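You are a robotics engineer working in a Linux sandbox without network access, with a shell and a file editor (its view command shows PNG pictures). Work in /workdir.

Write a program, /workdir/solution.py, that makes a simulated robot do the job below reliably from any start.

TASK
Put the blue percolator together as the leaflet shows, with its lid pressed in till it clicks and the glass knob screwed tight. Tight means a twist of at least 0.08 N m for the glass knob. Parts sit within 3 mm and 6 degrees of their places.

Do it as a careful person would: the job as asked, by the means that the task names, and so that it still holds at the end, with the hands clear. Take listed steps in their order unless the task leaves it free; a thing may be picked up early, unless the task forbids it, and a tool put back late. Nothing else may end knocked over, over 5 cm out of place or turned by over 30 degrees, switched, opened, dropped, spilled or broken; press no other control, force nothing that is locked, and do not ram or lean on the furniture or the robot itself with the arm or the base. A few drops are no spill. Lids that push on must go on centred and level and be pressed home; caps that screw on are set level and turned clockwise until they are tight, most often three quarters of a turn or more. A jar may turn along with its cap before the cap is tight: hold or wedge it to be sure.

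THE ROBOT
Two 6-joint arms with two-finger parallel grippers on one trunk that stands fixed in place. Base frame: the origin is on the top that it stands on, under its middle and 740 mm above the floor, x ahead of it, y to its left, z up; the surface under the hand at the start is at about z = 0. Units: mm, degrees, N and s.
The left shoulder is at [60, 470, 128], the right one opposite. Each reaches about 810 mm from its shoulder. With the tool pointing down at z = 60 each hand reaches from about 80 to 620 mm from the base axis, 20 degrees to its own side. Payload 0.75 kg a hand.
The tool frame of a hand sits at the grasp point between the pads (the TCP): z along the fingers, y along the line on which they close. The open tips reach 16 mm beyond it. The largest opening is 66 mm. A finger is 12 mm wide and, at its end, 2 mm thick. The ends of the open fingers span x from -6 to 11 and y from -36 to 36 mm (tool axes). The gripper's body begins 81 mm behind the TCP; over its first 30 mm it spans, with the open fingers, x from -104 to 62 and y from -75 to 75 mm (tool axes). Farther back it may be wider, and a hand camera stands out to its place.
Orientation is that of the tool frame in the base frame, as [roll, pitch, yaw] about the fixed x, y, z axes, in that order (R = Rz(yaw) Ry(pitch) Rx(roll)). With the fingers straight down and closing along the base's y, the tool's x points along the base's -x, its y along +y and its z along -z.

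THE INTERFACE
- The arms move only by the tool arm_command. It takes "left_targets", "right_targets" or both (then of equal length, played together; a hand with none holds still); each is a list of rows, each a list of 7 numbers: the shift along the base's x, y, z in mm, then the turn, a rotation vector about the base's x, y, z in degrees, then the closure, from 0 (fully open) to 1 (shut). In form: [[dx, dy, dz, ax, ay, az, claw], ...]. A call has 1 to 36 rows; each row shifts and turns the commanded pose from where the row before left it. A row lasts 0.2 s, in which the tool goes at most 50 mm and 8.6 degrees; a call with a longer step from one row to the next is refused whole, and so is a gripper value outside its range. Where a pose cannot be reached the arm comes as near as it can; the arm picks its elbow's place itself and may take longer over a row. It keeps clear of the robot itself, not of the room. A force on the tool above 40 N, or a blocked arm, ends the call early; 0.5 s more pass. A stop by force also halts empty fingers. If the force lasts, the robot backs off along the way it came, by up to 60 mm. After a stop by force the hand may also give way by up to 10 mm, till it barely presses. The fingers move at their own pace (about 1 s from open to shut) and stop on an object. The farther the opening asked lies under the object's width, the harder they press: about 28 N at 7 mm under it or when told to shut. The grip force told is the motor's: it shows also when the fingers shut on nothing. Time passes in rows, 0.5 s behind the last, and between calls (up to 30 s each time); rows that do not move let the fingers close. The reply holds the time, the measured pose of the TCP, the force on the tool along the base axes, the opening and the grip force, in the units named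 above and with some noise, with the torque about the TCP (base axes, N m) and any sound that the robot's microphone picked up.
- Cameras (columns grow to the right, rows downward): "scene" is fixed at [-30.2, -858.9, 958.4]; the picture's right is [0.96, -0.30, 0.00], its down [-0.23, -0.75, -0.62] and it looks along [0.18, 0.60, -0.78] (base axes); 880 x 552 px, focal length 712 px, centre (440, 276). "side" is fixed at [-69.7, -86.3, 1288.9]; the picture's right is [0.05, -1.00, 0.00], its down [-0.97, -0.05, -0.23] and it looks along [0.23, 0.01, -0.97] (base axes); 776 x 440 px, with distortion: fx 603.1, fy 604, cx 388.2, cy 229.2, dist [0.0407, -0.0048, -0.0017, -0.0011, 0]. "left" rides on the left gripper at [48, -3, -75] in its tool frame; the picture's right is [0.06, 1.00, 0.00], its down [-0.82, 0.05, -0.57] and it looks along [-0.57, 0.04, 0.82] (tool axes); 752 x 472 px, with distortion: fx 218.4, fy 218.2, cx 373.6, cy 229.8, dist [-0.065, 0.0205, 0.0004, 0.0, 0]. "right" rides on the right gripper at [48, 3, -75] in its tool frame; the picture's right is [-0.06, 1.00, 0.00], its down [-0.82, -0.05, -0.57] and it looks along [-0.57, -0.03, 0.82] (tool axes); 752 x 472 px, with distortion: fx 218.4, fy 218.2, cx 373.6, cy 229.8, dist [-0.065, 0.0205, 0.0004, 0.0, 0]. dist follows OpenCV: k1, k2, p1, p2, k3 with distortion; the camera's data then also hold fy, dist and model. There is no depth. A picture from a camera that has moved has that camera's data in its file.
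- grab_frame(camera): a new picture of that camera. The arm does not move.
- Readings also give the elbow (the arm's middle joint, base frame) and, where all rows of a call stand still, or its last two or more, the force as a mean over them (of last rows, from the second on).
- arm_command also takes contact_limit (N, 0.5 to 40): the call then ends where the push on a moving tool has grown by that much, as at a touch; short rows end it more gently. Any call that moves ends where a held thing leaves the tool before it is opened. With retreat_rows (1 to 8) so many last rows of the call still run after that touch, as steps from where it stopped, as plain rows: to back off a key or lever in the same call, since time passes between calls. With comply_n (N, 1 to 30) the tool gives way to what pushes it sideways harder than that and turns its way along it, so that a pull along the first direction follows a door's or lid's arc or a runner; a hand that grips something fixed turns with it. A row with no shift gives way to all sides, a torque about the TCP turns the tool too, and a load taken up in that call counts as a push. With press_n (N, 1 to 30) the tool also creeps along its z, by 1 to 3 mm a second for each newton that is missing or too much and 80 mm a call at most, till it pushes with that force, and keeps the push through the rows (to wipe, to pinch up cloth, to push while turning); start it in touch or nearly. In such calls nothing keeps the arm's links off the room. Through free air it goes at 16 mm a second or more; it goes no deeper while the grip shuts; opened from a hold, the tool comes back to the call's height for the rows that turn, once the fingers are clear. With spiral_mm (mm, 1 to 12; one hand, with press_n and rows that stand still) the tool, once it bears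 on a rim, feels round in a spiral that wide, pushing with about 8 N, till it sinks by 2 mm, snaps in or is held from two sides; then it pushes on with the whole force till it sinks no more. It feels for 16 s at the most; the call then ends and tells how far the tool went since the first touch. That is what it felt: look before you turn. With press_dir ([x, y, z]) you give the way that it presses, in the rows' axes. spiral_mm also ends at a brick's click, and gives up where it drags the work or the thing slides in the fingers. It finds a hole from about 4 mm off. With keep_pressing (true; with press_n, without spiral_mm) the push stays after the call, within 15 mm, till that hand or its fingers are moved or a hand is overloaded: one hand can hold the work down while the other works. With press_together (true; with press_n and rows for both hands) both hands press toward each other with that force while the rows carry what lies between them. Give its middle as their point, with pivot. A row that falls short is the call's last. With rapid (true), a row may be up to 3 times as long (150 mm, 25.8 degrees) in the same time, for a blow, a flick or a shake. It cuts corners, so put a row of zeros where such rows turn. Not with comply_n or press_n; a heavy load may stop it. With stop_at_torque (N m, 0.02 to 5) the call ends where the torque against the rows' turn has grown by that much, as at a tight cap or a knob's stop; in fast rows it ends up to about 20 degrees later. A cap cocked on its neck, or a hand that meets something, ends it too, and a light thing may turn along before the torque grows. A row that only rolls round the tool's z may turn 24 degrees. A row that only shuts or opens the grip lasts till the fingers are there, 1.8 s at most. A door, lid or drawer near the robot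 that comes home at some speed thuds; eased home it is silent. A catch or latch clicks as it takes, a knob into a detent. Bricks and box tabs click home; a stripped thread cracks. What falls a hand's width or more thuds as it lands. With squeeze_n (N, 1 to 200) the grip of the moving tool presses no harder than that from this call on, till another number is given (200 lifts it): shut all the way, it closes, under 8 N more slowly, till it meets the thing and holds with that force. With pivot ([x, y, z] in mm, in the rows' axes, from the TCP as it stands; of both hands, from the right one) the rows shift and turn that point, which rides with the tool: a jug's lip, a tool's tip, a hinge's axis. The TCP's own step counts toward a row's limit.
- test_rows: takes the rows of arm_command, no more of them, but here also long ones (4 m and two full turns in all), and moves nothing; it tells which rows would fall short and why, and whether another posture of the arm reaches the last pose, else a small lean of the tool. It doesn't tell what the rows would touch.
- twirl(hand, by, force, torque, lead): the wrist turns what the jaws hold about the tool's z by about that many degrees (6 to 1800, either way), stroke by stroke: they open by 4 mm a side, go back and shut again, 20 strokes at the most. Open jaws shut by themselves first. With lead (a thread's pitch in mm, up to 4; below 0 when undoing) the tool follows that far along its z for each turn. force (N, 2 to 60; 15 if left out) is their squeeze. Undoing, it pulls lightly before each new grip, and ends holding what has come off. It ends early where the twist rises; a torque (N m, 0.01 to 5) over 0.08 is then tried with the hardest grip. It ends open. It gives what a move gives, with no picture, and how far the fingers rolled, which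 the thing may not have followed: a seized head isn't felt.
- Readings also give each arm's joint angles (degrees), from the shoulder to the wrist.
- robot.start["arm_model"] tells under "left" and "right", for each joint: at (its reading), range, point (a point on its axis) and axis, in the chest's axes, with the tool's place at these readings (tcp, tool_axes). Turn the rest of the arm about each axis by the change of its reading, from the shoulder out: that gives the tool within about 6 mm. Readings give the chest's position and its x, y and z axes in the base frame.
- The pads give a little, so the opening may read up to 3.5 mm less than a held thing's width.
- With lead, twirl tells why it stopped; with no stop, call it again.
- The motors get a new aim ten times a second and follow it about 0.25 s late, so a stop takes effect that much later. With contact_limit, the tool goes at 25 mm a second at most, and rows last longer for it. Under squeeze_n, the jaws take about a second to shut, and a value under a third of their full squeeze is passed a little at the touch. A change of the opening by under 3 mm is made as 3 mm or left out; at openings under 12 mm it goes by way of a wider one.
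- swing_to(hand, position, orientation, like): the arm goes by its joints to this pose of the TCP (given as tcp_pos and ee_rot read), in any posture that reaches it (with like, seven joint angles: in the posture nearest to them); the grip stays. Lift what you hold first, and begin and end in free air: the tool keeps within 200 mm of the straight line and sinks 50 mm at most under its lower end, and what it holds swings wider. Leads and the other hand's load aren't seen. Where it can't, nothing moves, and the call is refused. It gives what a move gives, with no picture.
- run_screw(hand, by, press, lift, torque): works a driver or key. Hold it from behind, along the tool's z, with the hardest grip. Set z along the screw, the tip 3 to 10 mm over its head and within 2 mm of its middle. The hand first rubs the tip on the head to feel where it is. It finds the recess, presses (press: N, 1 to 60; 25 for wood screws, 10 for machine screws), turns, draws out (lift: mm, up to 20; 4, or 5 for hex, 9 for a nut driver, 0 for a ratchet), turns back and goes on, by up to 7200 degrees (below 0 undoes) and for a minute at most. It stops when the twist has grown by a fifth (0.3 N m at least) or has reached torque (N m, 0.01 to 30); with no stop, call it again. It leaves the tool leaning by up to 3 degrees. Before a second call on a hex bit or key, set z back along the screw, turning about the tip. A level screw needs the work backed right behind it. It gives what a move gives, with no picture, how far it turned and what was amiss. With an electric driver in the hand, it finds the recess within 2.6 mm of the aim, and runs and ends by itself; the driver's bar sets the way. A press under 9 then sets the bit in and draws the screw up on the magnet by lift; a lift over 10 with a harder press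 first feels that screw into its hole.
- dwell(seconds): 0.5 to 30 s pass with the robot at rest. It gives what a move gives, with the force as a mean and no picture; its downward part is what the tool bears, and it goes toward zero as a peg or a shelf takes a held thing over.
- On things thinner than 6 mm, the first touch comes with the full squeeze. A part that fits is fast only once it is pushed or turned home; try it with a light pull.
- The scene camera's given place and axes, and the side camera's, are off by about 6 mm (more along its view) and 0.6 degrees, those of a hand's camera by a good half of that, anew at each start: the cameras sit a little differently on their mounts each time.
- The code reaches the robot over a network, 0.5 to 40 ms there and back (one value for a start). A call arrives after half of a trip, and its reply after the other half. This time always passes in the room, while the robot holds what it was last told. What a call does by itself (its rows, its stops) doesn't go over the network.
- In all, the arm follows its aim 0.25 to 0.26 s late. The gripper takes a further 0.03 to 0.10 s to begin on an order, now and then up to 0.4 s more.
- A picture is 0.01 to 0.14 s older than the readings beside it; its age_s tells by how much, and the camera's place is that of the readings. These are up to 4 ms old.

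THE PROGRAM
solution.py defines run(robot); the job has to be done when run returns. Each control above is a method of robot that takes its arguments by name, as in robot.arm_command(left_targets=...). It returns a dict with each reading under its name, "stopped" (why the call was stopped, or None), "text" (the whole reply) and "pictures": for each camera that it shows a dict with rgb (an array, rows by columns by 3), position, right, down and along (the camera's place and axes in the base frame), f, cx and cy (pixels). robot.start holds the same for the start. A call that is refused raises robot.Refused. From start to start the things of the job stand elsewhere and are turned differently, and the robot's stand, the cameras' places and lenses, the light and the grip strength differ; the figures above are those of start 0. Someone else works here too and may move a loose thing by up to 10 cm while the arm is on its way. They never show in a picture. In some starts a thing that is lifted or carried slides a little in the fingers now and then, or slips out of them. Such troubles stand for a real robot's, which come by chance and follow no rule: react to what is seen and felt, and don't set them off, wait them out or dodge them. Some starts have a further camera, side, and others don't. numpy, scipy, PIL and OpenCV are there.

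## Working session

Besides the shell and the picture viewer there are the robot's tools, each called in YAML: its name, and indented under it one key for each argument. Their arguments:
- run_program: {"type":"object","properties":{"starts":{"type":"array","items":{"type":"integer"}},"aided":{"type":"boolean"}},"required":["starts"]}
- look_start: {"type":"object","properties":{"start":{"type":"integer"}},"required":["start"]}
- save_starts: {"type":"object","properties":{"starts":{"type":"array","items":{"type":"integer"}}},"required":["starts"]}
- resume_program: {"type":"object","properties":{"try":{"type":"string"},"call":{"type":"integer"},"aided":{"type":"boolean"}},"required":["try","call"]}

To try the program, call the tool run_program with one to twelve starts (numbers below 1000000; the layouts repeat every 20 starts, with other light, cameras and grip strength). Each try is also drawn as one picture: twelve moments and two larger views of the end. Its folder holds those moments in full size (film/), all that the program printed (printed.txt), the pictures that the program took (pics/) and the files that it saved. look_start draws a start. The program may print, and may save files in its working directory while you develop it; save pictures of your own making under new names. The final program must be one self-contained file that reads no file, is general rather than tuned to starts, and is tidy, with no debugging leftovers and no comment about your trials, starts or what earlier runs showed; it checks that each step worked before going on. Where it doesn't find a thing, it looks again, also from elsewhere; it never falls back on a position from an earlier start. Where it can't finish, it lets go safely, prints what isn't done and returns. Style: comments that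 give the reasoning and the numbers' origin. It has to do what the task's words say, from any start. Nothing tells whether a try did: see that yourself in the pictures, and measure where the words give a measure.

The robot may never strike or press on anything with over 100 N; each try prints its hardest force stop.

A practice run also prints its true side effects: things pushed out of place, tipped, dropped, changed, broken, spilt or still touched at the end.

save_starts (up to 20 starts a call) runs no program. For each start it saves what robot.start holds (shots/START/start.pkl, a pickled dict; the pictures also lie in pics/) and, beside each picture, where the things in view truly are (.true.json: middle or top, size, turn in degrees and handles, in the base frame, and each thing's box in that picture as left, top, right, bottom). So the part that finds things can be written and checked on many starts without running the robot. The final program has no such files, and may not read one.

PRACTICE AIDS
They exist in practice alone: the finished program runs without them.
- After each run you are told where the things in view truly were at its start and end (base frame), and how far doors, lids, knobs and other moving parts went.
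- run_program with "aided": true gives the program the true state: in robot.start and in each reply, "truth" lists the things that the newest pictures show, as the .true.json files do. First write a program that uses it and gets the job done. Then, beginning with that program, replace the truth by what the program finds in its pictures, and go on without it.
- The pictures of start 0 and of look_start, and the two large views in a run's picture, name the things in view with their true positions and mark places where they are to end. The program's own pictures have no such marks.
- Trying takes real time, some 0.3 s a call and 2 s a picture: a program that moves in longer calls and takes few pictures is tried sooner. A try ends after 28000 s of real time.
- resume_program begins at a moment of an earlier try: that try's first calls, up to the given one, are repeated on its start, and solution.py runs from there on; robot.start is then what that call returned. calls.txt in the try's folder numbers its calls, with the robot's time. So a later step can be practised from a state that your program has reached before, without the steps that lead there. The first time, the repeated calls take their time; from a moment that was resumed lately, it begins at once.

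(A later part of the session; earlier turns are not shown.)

View /workdir/tmp/scene_0.png

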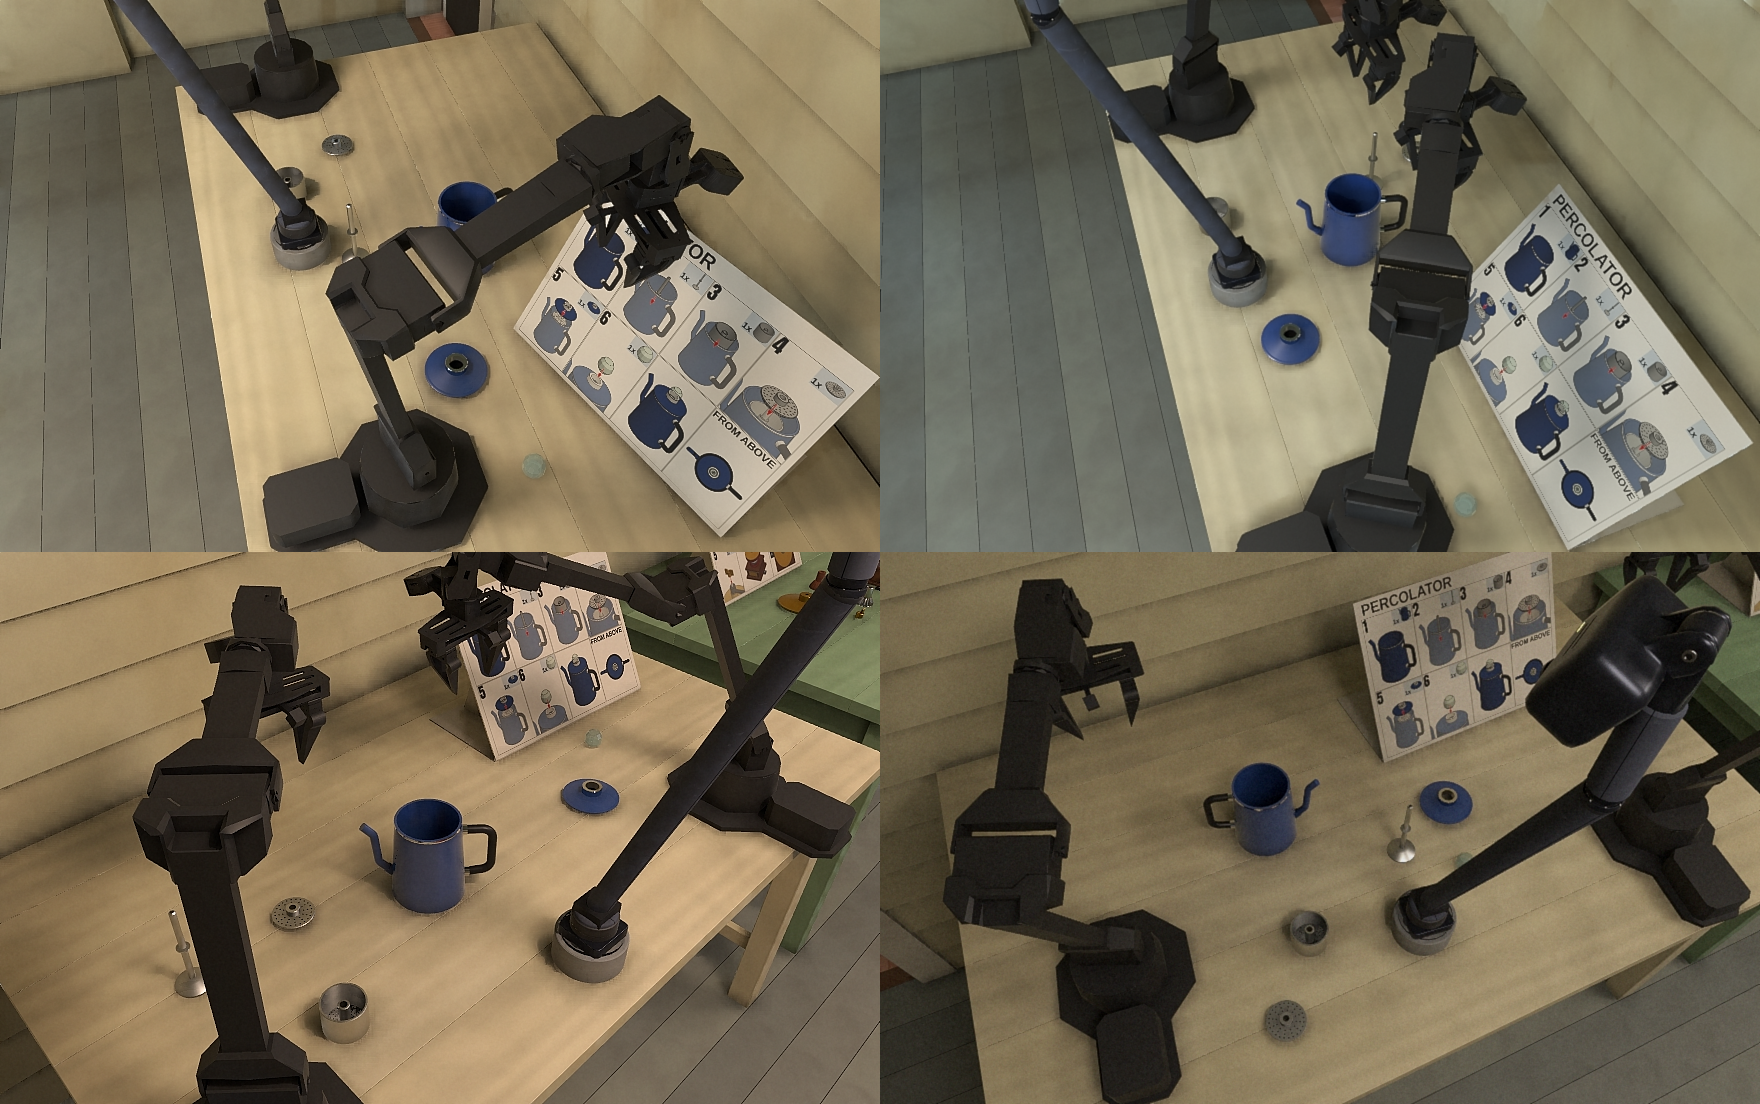

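View /workdir/tmp/scene_4.png

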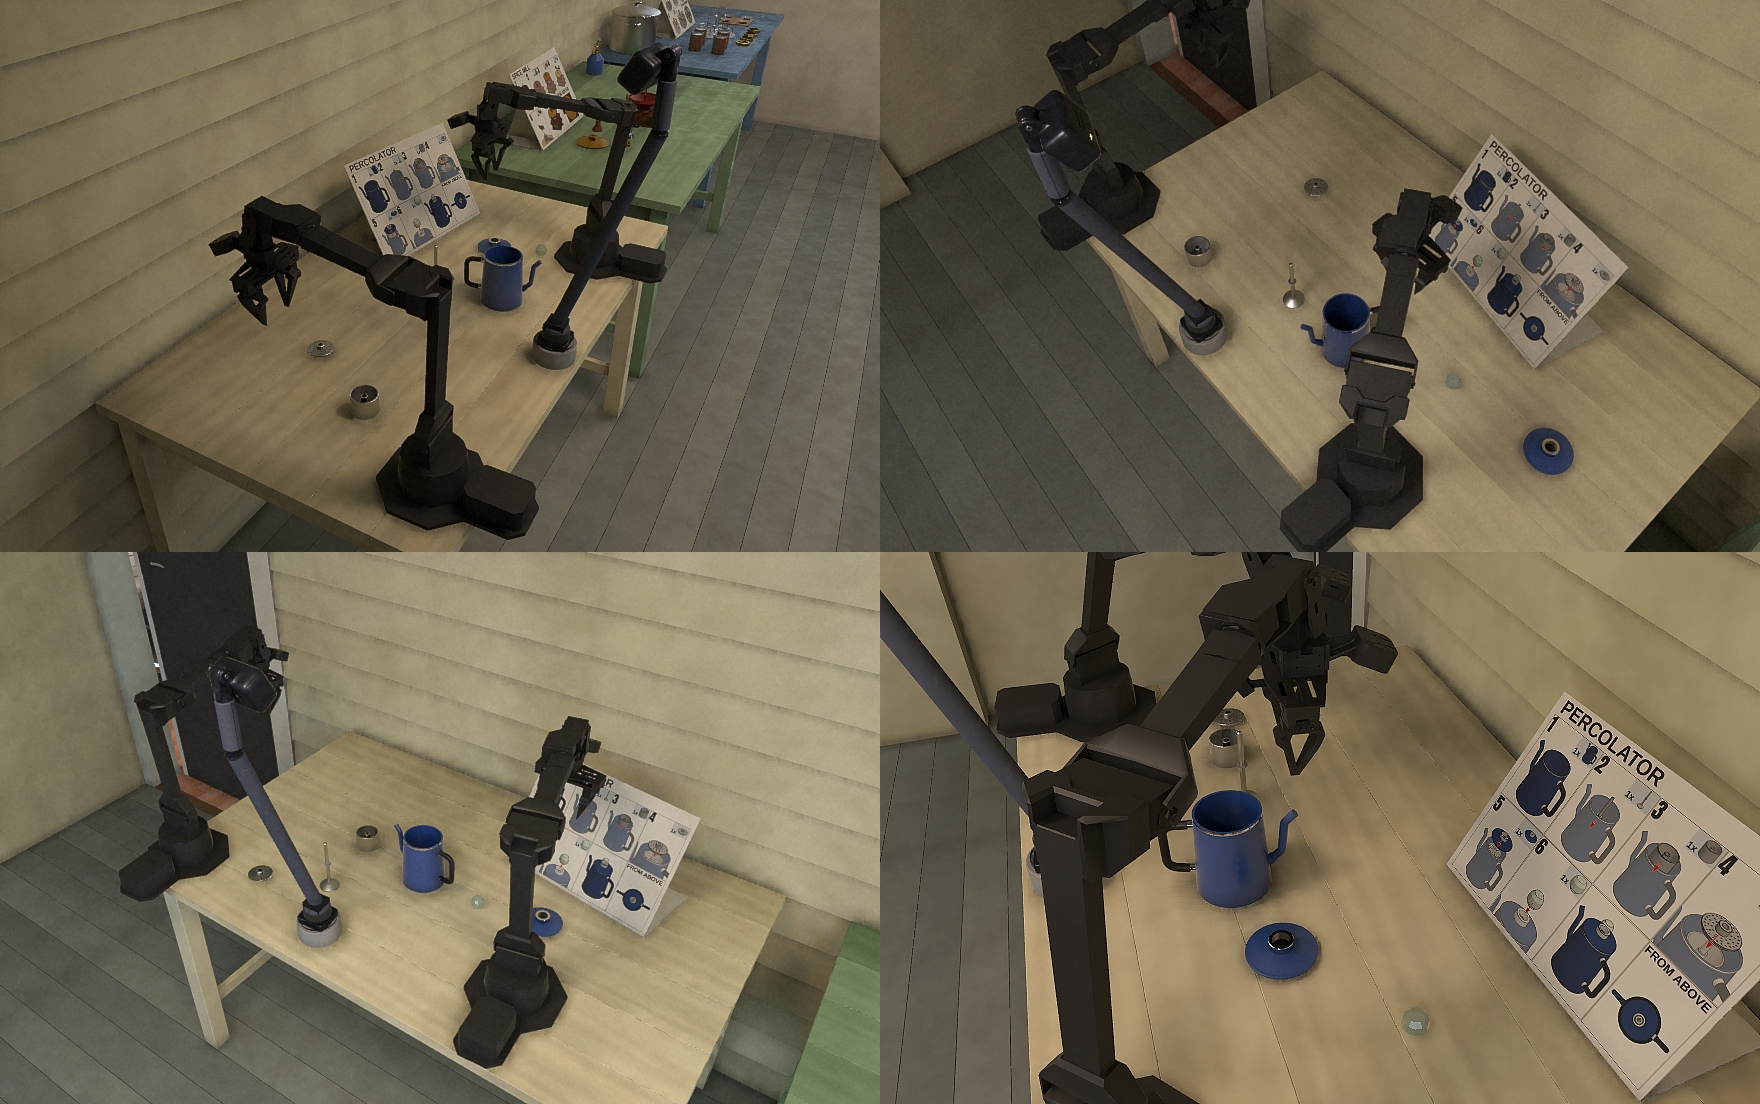

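```bash
cd /workdir; python3 -c "
from PIL import Image
im=Image.open('shots/7/pics/000_scene.png').crop((560,130,880,552)).resize((1280,1688),Image.LANCZOS).rotate(33,Image.BICUBIC,expand=True).crop((250,350,2000,1800)); im.save('tmp/leaf.png')
"
```

```text
(no output)
```

View /workdir/tmp/leaf.png

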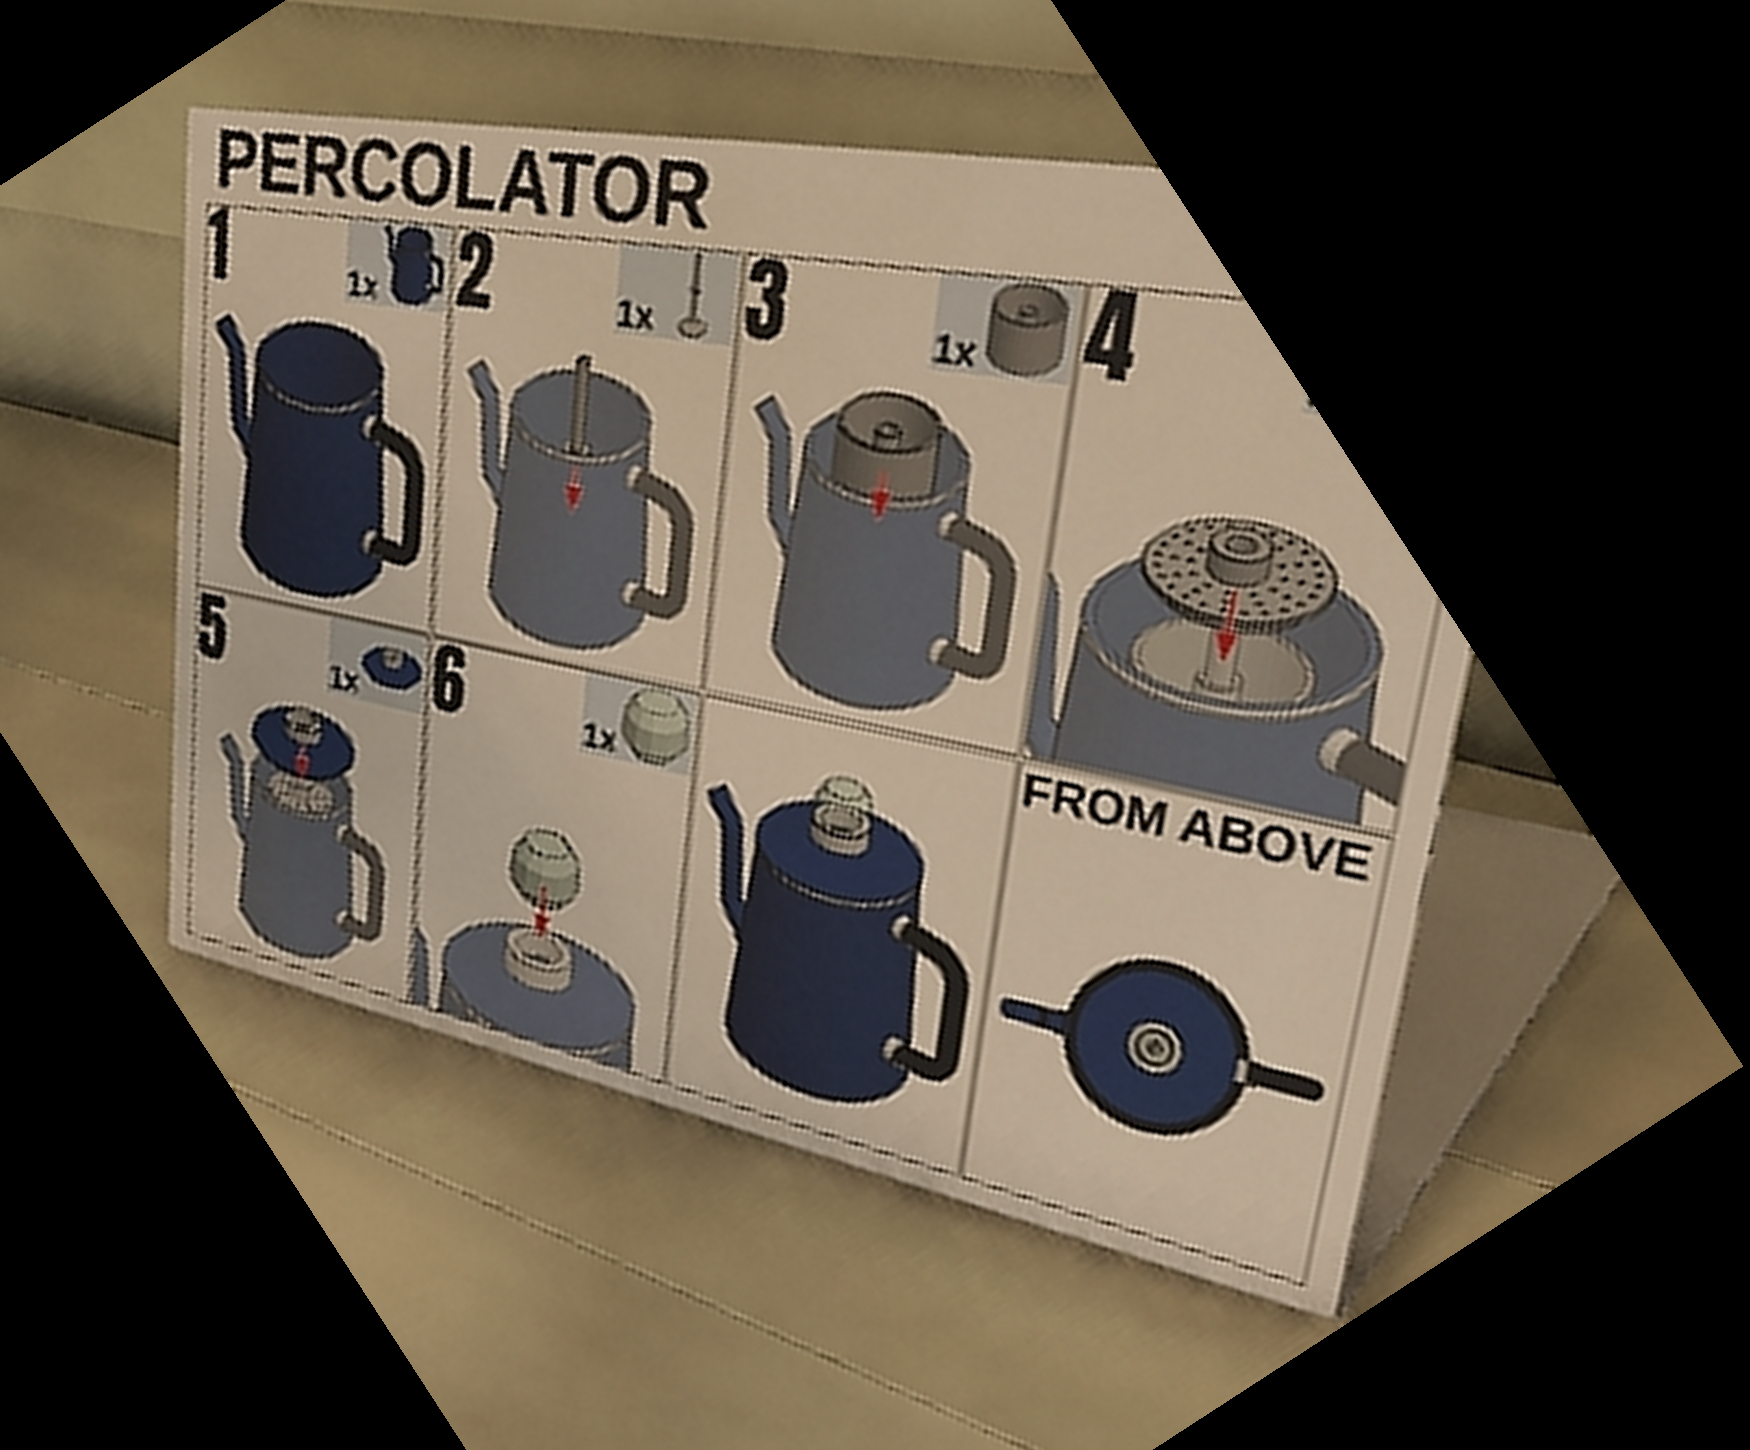

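View /workdir/tmp/scene_8.png

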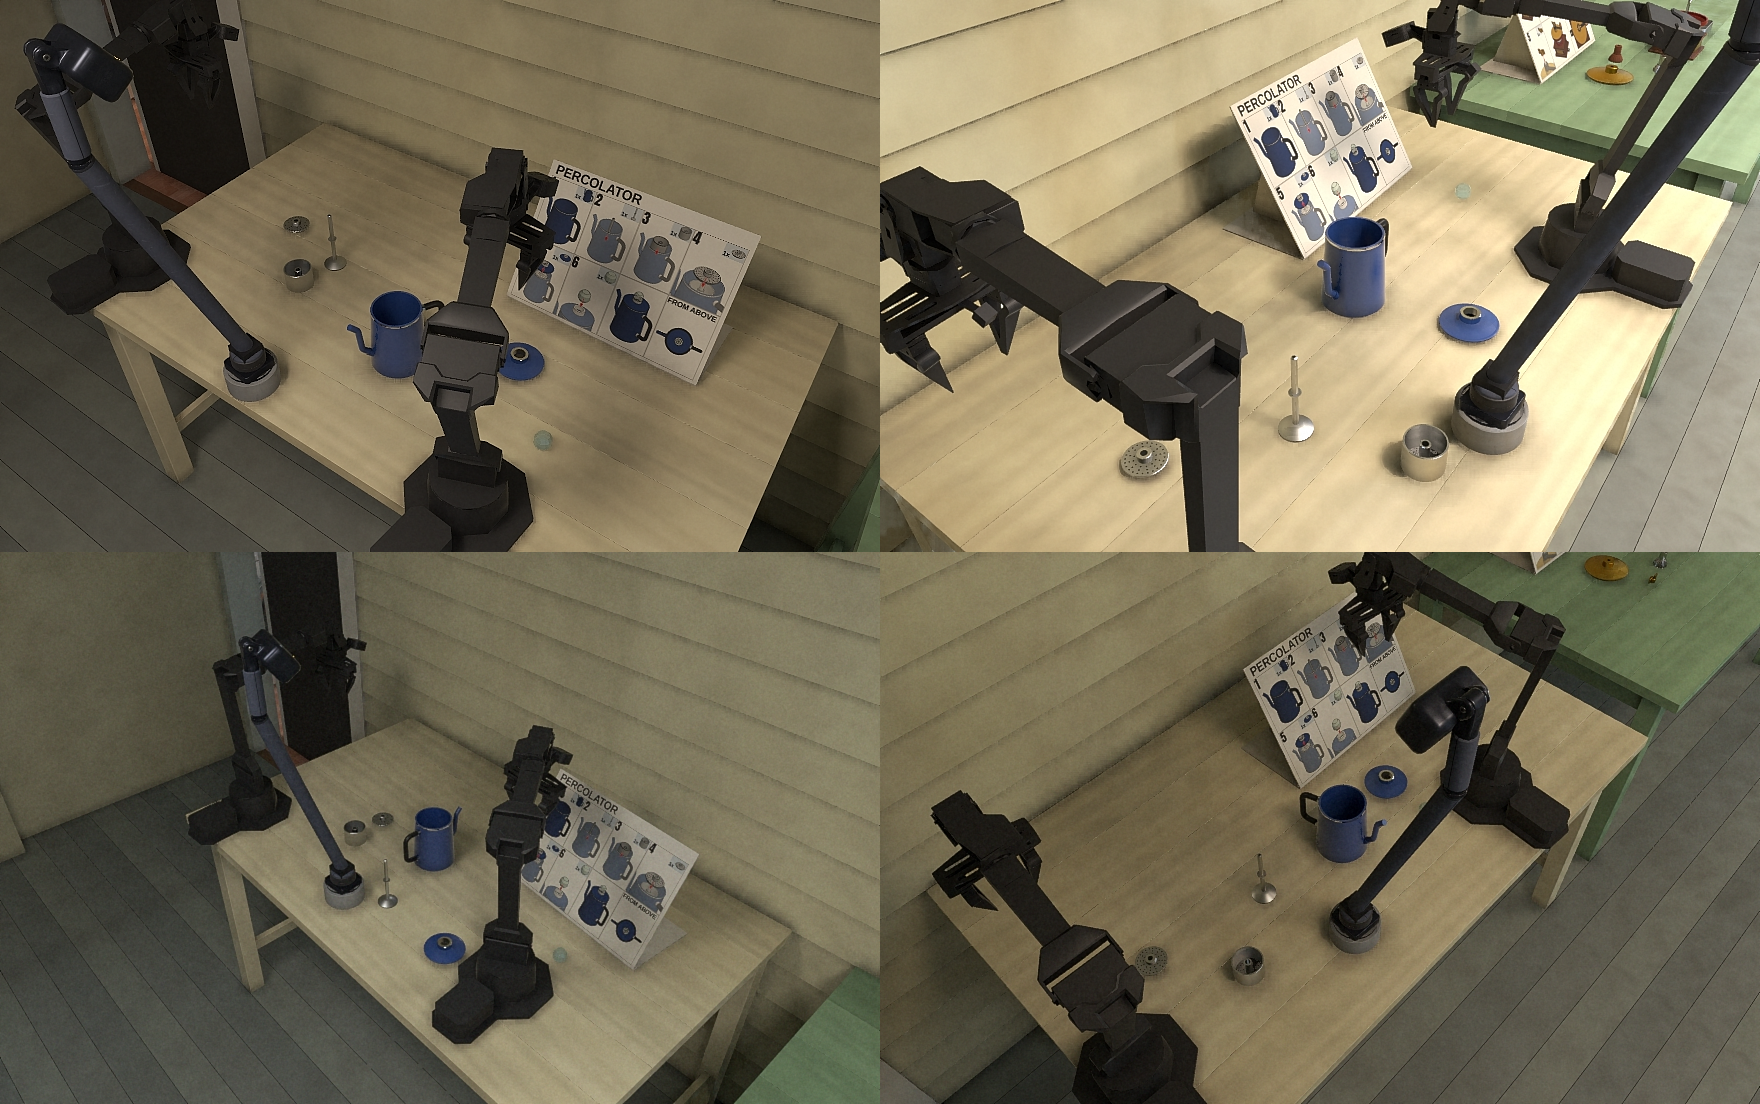

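look_start:
  start: 9

```text
t: 0.0
left_tcp_pos: [395.6, 471.0, 255.4]
left_ee_rot: [-180.0, -0.9, 180.0]
left_ft_force: [-0.6, -1.1, 0.4]
left_wrist_torque: [-0.02, -0.02, 0.0]
left_finger_gap: 65.9
left_grasp_force: 0.1
left_joint angles: [-0.1, -3.7, 0.0, 89.2, -0.1, 95.5, -0.2]
left_elbow: [100.1, 470.0, 431.0]
right_tcp_pos: [310.0, -366.8, 261.8]
right_ee_rot: [-179.6, -0.7, -179.9]
right_ft_force: [-0.4, -1.1, -1.3]
right_wrist_torque: [0.01, -0.01, 0.05]
right_finger_gap: 65.9
right_grasp_force: 0.1
right_joint angles: [22.5, -16.0, 0.0, 100.5, -0.1, 96.3, 22.4]
right_elbow: [36.9, -480.0, 433.0]
chest position: [-0.0, 0.1, 127.9]
chest axes: [[1.0, 0.0, 0.0], [0.0, 1.0, 0.0], [0.0, 0.0, 1.0]]
pictures: runs/002_start9/pics/000_scene.png, runs/002_start9/pics/000_right.png, runs/002_start9/pics/000_left.png, runs/002_start9/pics/000_side.png
```

```bash
cd /workdir; python3 -c "
from PIL import Image
import pickle
W=Image.new('RGB',(776*2,440*3))
for i,s in enumerate([1,3,9,13,18,19]):
    im=Image.open(f'shots/{s}/pics/000_side.png')
    W.paste(im,((i%2)*776,(i//2)*440))
W.save('tmp/side.png')
for s in range(20):
    st=pickle.load(open(f'shots/{s}/start.pkl','rb'))
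    p=st['pictures']['side']; q=st['pictures']['scene']; l=st['pictures']['left']
    print(s,p['position'],p['along'],p['f'],p['rgb'].shape,q['f'],q['rgb'].shape,l['f'],l['rgb'].shape,l['dist'])
"
```

```text
0 [ -69.7  -86.3 1288.9] [ 0.2283  0.0114 -0.9735] 603.1 (440, 776, 3) 712.4 (552, 880, 3) 218.4 (472, 752, 3) [-0.065   0.0205  0.0004  0.      0.    ]
1 [ 449.6  -87.1 1148.3] [-0.2731 -0.0902 -0.9577] 411.9 (440, 776, 3) 700.6 (552, 880, 3) 218.4 (472, 752, 3) [-0.065   0.0205  0.0004  0.      0.    ]
2 [-229.7 -382.5 1513.5] [ 0.3185  0.2138 -0.9235] 603.1 (440, 776, 3) 758.3 (552, 880, 3) 218.4 (472, 752, 3) [-0.065   0.0205  0.0004  0.      0.    ]
3 [ 248.4  -16.7 1148.8] [-0.1725 -0.0879 -0.9811] 409.1 (440, 776, 3) 640.6 (552, 880, 3) 218.4 (472, 752, 3) [-0.065   0.0205  0.0004  0.      0.    ]
4 [  30.3  188.3 1174.3] [ 0.2379 -0.129  -0.9627] 442.4 (440, 776, 3) 758.3 (552, 880, 3) 218.4 (472, 752, 3) [-0.065   0.0205  0.0004  0.      0.    ]
5 [-318.5 -126.7 1535. ] [ 0.3583  0.0109 -0.9335] 603.1 (440, 776, 3) 719.0 (552, 880, 3) 218.4 (472, 752, 3) [-0.065   0.0205  0.0004  0.      0.    ]
6 [ -69.8 -174.4 1181.4] [ 0.323   0.0631 -0.9443] 594.8 (440, 776, 3) 758.3 (552, 880, 3) 218.4 (472, 752, 3) [-0.065   0.0205  0.0004  0.      0.    ]
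7 [ -58.5 -238.8 1137.9] [ 0.3087  0.1141 -0.9443] 603.1 (440, 776, 3) 748.0 (552, 880, 3) 218.4 (472, 752, 3) [-0.065   0.0205  0.0004  0.      0.    ]
8 [-117.7   31.9 1201.4] [ 0.3617 -0.0164 -0.9321] 603.1 (440, 776, 3) 758.3 (552, 880, 3) 218.4 (472, 752, 3) [-0.065   0.0205  0.0004  0.      0.    ]
9 [-271.7   56.2 1545.5] [ 0.2954 -0.025  -0.9551] 603.1 (440, 776, 3) 758.3 (552, 880, 3) 218.4 (472, 752, 3) [-0.065   0.0205  0.0004  0.      0.    ]
10 [-190.5 -195.3 1214. ] [ 0.329   0.0391 -0.9435] 458.0 (440, 776, 3) 758.3 (552, 880, 3) 218.4 (472, 752, 3) [-0.065   0.0205  0.0004  0.      0.    ]
11 [ 213.2 -200.3 1212. ] [-0.0431  0.0748 -0.9963] 379.0 (440, 776, 3) 758.3 (552, 880, 3) 218.4 (472, 752, 3) [-0.065   0.0205  0.0004  0.      0.    ]
12 [-251.6  -29.3 1205.4] [ 0.3286  0.0281 -0.9441] 603.1 (440, 776, 3) 723.6 (552, 880, 3) 218.4 (472, 752, 3) [-0.065   0.0205  0.0004  0.      0.    ]
13 [-190.8 -152.3 1211.2] [ 0.3059  0.0289 -0.9516] 526.1 (440, 776, 3) 744.1 (552, 880, 3) 218.4 (472, 752, 3) [-0.065   0.0205  0.0004  0.      0.    ]
14 [ 378.2    4.5 1244.2] [-0.0899 -0.1552 -0.9838] 477.2 (440, 776, 3) 758.3 (552, 880, 3) 218.4 (472, 752, 3) [-0.065   0.0205  0.0004  0.      0.    ]
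15 [ -63.5  -33.9 1226.6] [ 0.2781 -0.0042 -0.9605] 594.8 (440, 776, 3) 695.4 (552, 880, 3) 218.4 (472, 752, 3) [-0.065   0.0205  0.0004  0.      0.    ]
16 [  49.6  -61.7 1225.9] [ 0.1636  0.0102 -0.9865] 600.5 (440, 776, 3) 758.3 (552, 880, 3) 218.4 (472, 752, 3) [-0.065   0.0205  0.0004  0.      0.    ]
17 [ 101.7   -9.2 1138. ] [ 0.1598 -0.0113 -0.9871] 581.2 (440, 776, 3) 673.4 (552, 880, 3) 218.4 (472, 752, 3) [-0.065   0.0205  0.0004  0.      0.    ]
18 [  43.3  190.1 1194.6] [ 0.2756 -0.2238 -0.9349] 500.9 (440, 776, 3) 486.3 (552, 880, 3) 218.4 (472, 752, 3) [-0.065   0.0205  0.0004  0.      0.    ]
19 [ 105.5  310.6 1180.5] [ 0.048  -0.3528 -0.9345] 446.2 (440, 776, 3) 758.3 (552, 880, 3) 218.4 (472, 752, 3) [-0.065   0.0205  0.0004  0.      0.    ]
```

View /workdir/tmp/side.png

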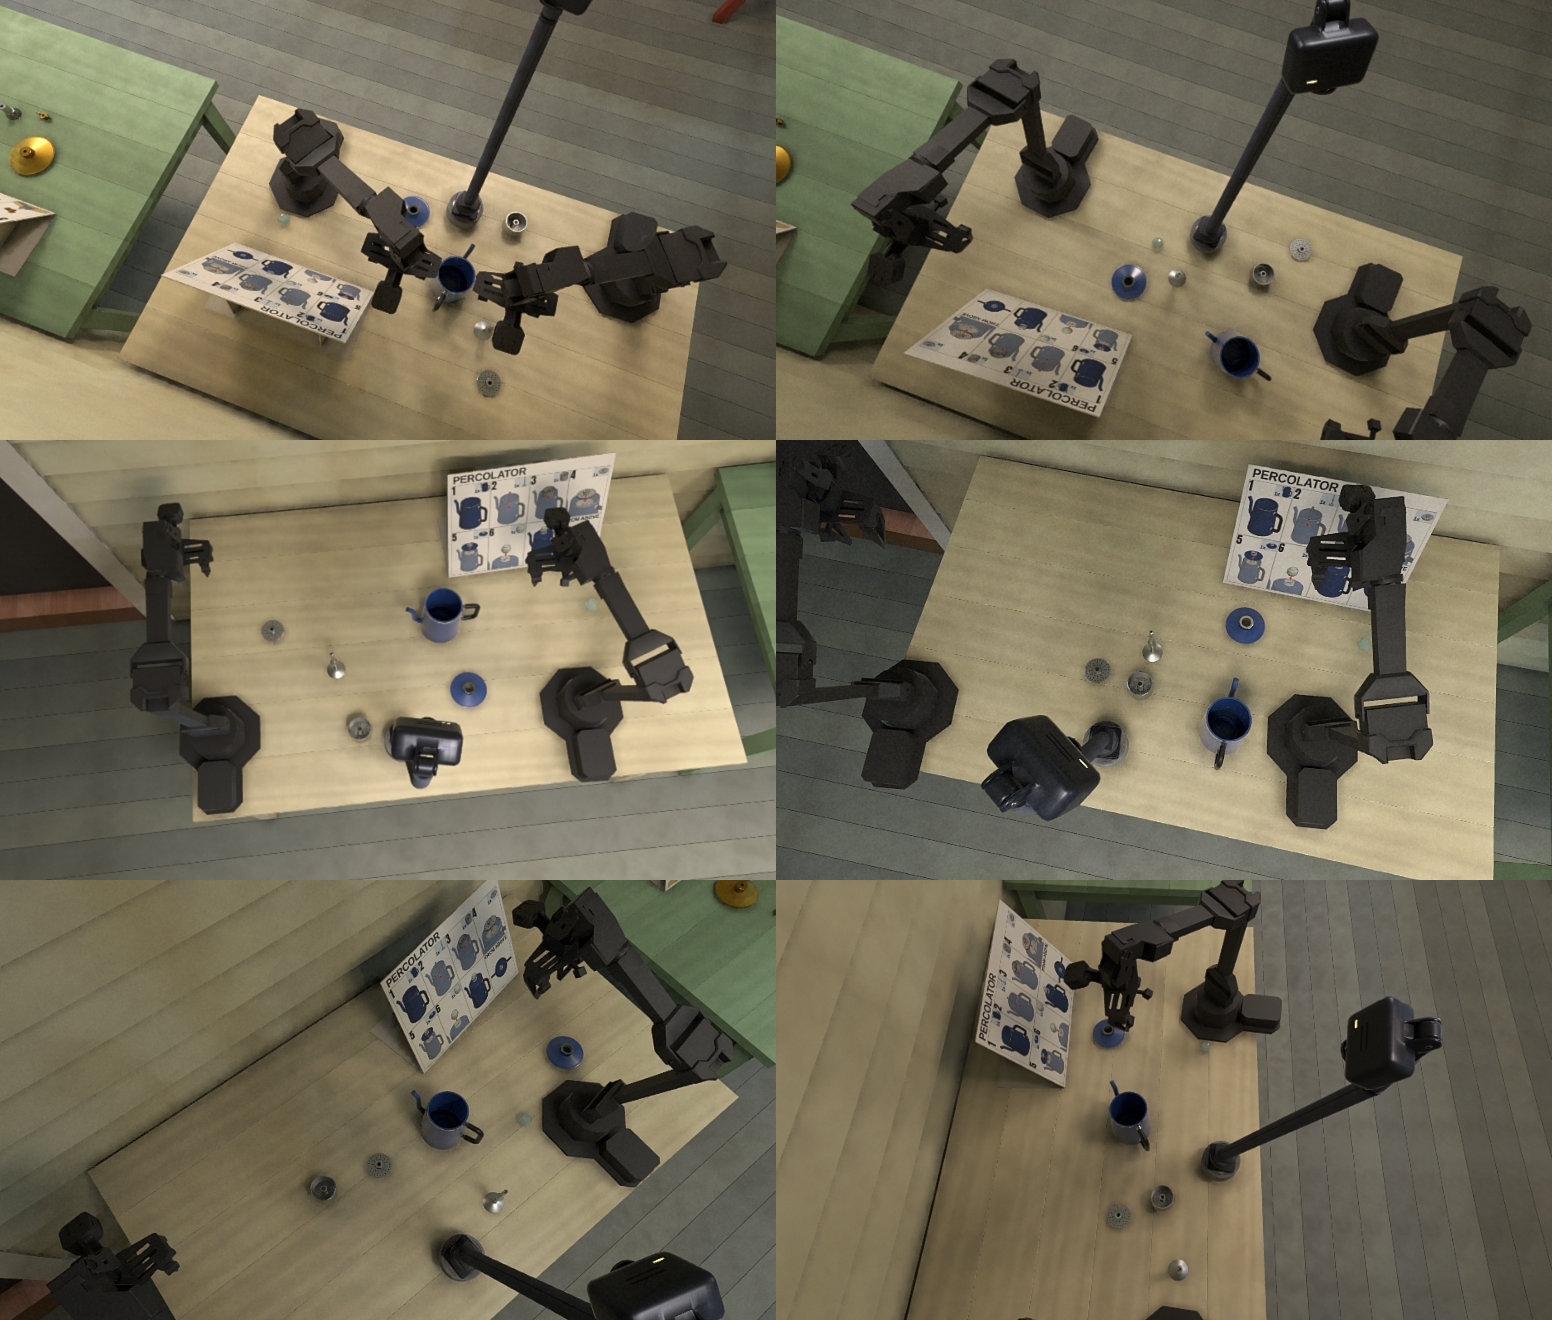

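```bash
cd /workdir; mkdir -p exp; cat > exp/lib0.py <<'EOF'
import numpy as np, pickle, time, os, sys
from scipy.spatial.transform import Rotation as Rot
LOG=[]
def rpy(v): return Rot.from_euler('xyz',v,degrees=True).as_matrix()
def rv(v): return Rot.from_rotvec(np.array(v,float),degrees=True).as_matrix()
SH={'left':np.array([60,470.]),'right':np.array([60,-470.])}
def down(yaw,tilt=0):
    # yaw: heading of the camera's view; tilt>0 swings the fingers outward
    return rv([0,0,yaw])@rv([0,-tilt,0])@np.diag([-1.,1,-1])
def head(side,p):
    d=np.array(p[:2])-SH[side]; return np.degrees(np.arctan2(d[1],d[0]))
def strip(r):
    o={k:v for k,v in r.items() if k!='pictures'}
    o['pictures']={c:dict(p) for c,p in r.get('pictures',{}).items()}
    return o
class Arm:
    def __init__(s,robot,side):
        s.r=robot; s.side=side; s.last=robot.start
        s.p,s.R=s.read(); s.claw=0.0
        if s.last[side+'_finger_gap']<64: s.claw=1.0
    def read(s):
        return np.array(s.last[s.side+'_tcp_pos']),rpy(s.last[s.side+'_ee_rot'])
    def rows(s,rows,**kw):
        s.last=s.r.arm_command(**{s.side+'_targets':[[float(x) for x in r] for r in rows]},**kw)
        if s.last['stopped']: print('STOP',s.last['text'])
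        return s.last
    def move(s,p,R=None,claw=None,step=30,hold=0,**kw):
        R=s.R if R is None else R
        if claw is not None: s.claw=claw
        d=np.array(p,float)-s.p; w=Rot.from_matrix(R@s.R.T).as_rotvec(degrees=True)
        n=int(max(1,np.ceil(np.linalg.norm(d)/step),np.ceil(np.linalg.norm(w)/8)))
        rows=[[*(d/n),*(w/n),s.claw]]*n+[[0]*6+[s.claw]]*hold
        for i in range(0,len(rows),36): s.rows(rows[i:i+36],**kw)
        s.p=np.array(p,float); s.R=R
        q,Q=s.read()
        return q-s.p,Rot.from_matrix(Q@R.T).as_rotvec(degrees=True)
    def snap(s,tag,cam=None):
        r=s.r.grab_frame(camera=cam or s.side)
        o=strip(r); o['tag']=tag; o['cmd']=(s.p.copy(),s.R.copy()); o['side']=s.side; o['state']=strip({k:v for k,v in s.last.items() if k!='pictures'})
        LOG.append(o); return r
def dump(name='log.pkl'):
    pickle.dump(LOG,open(name,'wb'))
EOF
cat > exp/e1.py <<'EOF'
def run(robot):
    print(os.getcwd(), os.listdir('.'), sys.version)
    print([a for a in dir(robot) if not a.startswith('_')])
    print(robot.start.get('truth'))
    T={t['name']:np.array(t['centre']) for t in robot.start['truth']}
    L,R=Arm(robot,'left'),Arm(robot,'right')
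    np.set_printoptions(precision=2,suppress=True)
    t0=time.time()
    e=L.move([250,300,220],down(-30)); print(e,time.time()-t0); print(L.last['text']); print(list(L.last), list(L.last['pictures']))
    t0=time.time(); r=L.snap('first'); print(time.time()-t0, r['text'], list(r))
    for name,arm,zs in [('percolator basket',L,[170,100,65]),('spreader plate',L,[140,70,40]),('pump stem',L,[230,170]),('percolator lid',R,[140,80,50]),('glass knob',R,[120,70,50]),('percolator pot',R,[260,200,160])]:
        c=T[name]; h=head(arm.side,c)
        arm.move([*arm.p[:2],230]); arm.move([c[0],c[1],230],down(h))
        for z in zs:
            e=arm.move([c[0],c[1],z],down(h),hold=2); print(name,z,e,arm.last[arm.side+'_ft_force'],arm.last[arm.side+'_joint angles']); arm.snap(name)
        u=np.array([np.cos(np.radians(h)),np.sin(np.radians(h))])
        back=75 if 'pot' not in name else 100
        z=zs[-1]
        if 'basket' in name or 'spreader' in name or 'lid' in name:
            e=arm.move([*(c[:2]-u*back),z],down(h),hold=2); arm.snap(name+' back')
            e=arm.move([*(c[:2]-u*back),30],down(h,15),hold=2); arm.snap(name+' low')
        if 'stem' in name:
            e=arm.move([*(c[:2]-u*back+[40,0]),z],down(h),hold=2); arm.snap(name+' back')
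            e=arm.move([*(c[:2]-u*60+[30,10]),70],down(h-20,15),hold=2); arm.snap(name+' low')
        if 'knob' in name:
            v=np.array([-u[1],u[0]])
            e=arm.move([*(c[:2]-v*50),z],down(h+90),hold=2); arm.snap(name+' back')
            e=arm.move([*(c[:2]-v*50),28],down(h+90,30),hold=2); arm.snap(name+' low')
        if 'pot' in name:
            e=arm.move([*(c[:2]-u*110),170],down(h),hold=2); arm.snap(name+' back')
            e=arm.move([*(c[:2]-u*130),90],down(h,15),hold=2); arm.snap(name+' low')
            e=arm.move([*(c[:2]-u*130),190],down(h),hold=2)
            e=arm.move([*(c[:2]+u*45),190],down(h,-20),hold=2); arm.snap(name+' over')
    dump()
EOF
cat exp/lib0.py exp/e1.py > solution.py
```

```text
(no output)
```

run_program:
  starts: [8]
  aided: true

```text
start 8: the program ran to its end; ended at 70 s after 75 calls; force stops 0; side effects: none; picture: runs/003_start8/film.png
truly, at the start (base frame, mm): percolator pot middle [223.0, -169.0, 68.0], turned -24.0 degrees; pump stem middle [337.0, 134.0, 68.0], turned 83.0 degrees; percolator basket middle [242.0, 144.0, 23.0], turned -80.0 degrees; spreader plate middle [372.0, 302.0, 9.0], turned 55.0 degrees; percolator lid middle [361.0, -354.0, 14.0], turned 100.0 degrees; glass knob middle [234.0, -498.0, 15.0], turned 166.0 degrees; leaflet middle [608.0, -425.0, 133.0], turned -86.0 degrees
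truly, at the end (base frame, mm): percolator pot middle [223.0, -169.0, 68.0], turned -24.0 degrees; pump stem middle [337.0, 134.0, 68.0], turned 83.0 degrees; percolator basket middle [242.0, 144.0, 23.0], turned -80.0 degrees; spreader plate middle [372.0, 302.0, 9.0], turned 55.0 degrees; percolator lid middle [361.0, -354.0, 14.0], turned 100.0 degrees; glass knob middle [234.0, -498.0, 15.0], turned 166.0 degrees
ght_grasp_force', 'right_joint angles', 'right_elbow', "left joints allow a turn about the tool's z of", 'chest position', 'chest axes', 'truth', 'pictures'] []
1.0338242053985596 taken ['stopped', 'text', 'taken', 'truth', 'pictures']
percolator basket 170 (array([0.4, 0.4, 1.4]), array([-0.09, -0.05,  0.23])) [-0.2, -0.6, 4.0] [60.7, 3.4, 0.0, 96.6, 0.0, 79.8, 0.1]
percolator basket 100 (array([-0.4,  1.3,  2.2]), array([-0.17, -0.1 ,  0.13])) [0.8, -0.5, 3.5] [60.8, 6.9, 0.0, 106.0, 0.0, 67.0, 0.0]
percolator basket 65 (array([-0.8,  1.3,  3.1]), array([-0.17, -0.1 ,  0.03])) [0.4, -1.4, 3.9] [60.8, 9.7, 0.0, 109.5, 0.0, 60.6, 0.0]
spreader plate 140 (array([-1.5,  0.2,  1. ]), array([-0.18, -0.13, -0.1 ])) [0.6, -0.5, 3.5] [28.3, 1.1, 0.0, 105.6, 0.2, 73.2, -0.2]
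spreader plate 70 (array([-0.8,  0.6,  1.1]), array([-0.18, -0.13, -0.1 ])) [0.9, -0.2, 3.6] [28.2, 6.3, 0.0, 113.4, 0.2, 60.2, -0.3]
spreader plate 40 (array([-0.9,  0.8,  2.2]), array([-0.18, -0.13, -0.1 ])) [1.2, -1.1, 3.2] [28.2, 9.3, 0.0, 115.8, 0.2, 54.7, -0.3]
pump stem 230 (array([-1.3,  2.5, -5.3]), array([ 0.35, -0.1 ,  0.1 ])) [-6.5, 7.8, -3.9] [50.5, 14.8, 0.0, 71.1, -0.3, 94.3, 0.1]
pump stem 170 (array([0. , 0.6, 0.3]), array([ 0.04, -0.36, -0.1 ])) [0.8, -1.2, 3.8] [50.6, 15.1, 0.0, 81.0, -0.3, 83.6, 0.0]
percolator lid 140 (array([-1.4, -1.1,  1.6]), array([ 0.22, -0.02,  0.22])) [0.5, 0.4, 3.7] [20.8, -4.7, 0.0, 112.3, 0.2, 72.3, -0.6]
percolator lid 80 (array([-1.9, -1.3,  2.2]), array([ 0.22, -0.02,  0.32])) [0.3, 0.6, 4.3] [20.8, -0.2, 0.0, 119.4, 0.2, 60.7, -0.7]
percolator lid 50 (array([-0.9, -1. ,  2.8]), array([ 0.26, -0.11,  0.32])) [0.6, 0.4, 3.1] [20.8, 2.9, 0.0, 122.0, 0.3, 54.8, -0.7]
glass knob 120 (array([ 0.5, -0.5,  2.6]), array([ 0.23, -0.44,  0.14])) [0.5, 0.0, 3.5] [-9.6, -32.3, 0.0, 140.0, 0.3, 72.0, -0.7]
glass knob 70 (array([-0.4, -0.7,  3. ]), array([ 0.23, -0.44,  0.14])) [0.5, -0.3, 4.4] [-9.7, -27.5, 0.0, 147.3, 0.3, 59.8, -0.8]
glass knob 50 (array([-1.1, -1. ,  3.4]), array([ 0.25, -0.34,  0.14])) [-0.2, 1.1, 4.7] [-9.8, -24.7, 0.0, 149.8, 0.3, 54.6, -1.1]
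percolator pot 260 (array([-0.7, -1.6, -1.3]), array([0.24, 0.44, 0.34])) [-4.1, -6.5, -5.5] [61.3, -3.4, 0.0, 88.1, 0.5, 95.3, -0.6]
percolator pot 200 (array([-0.6, -0.7,  2. ]), array([0.41, 0.35, 0.34])) [1.0, 1.5, 4.1] [61.3, -3.3, 0.0, 98.9, 0.5, 84.3, -0.6]
percolator pot 160 (array([-1.2, -1. ,  3.4]), array([0.59, 0.25, 0.34])) [0.1, -0.3, 3.1] [61.4, -2.4, 0.0, 105.3, 0.5, 76.7, -0.6]
```

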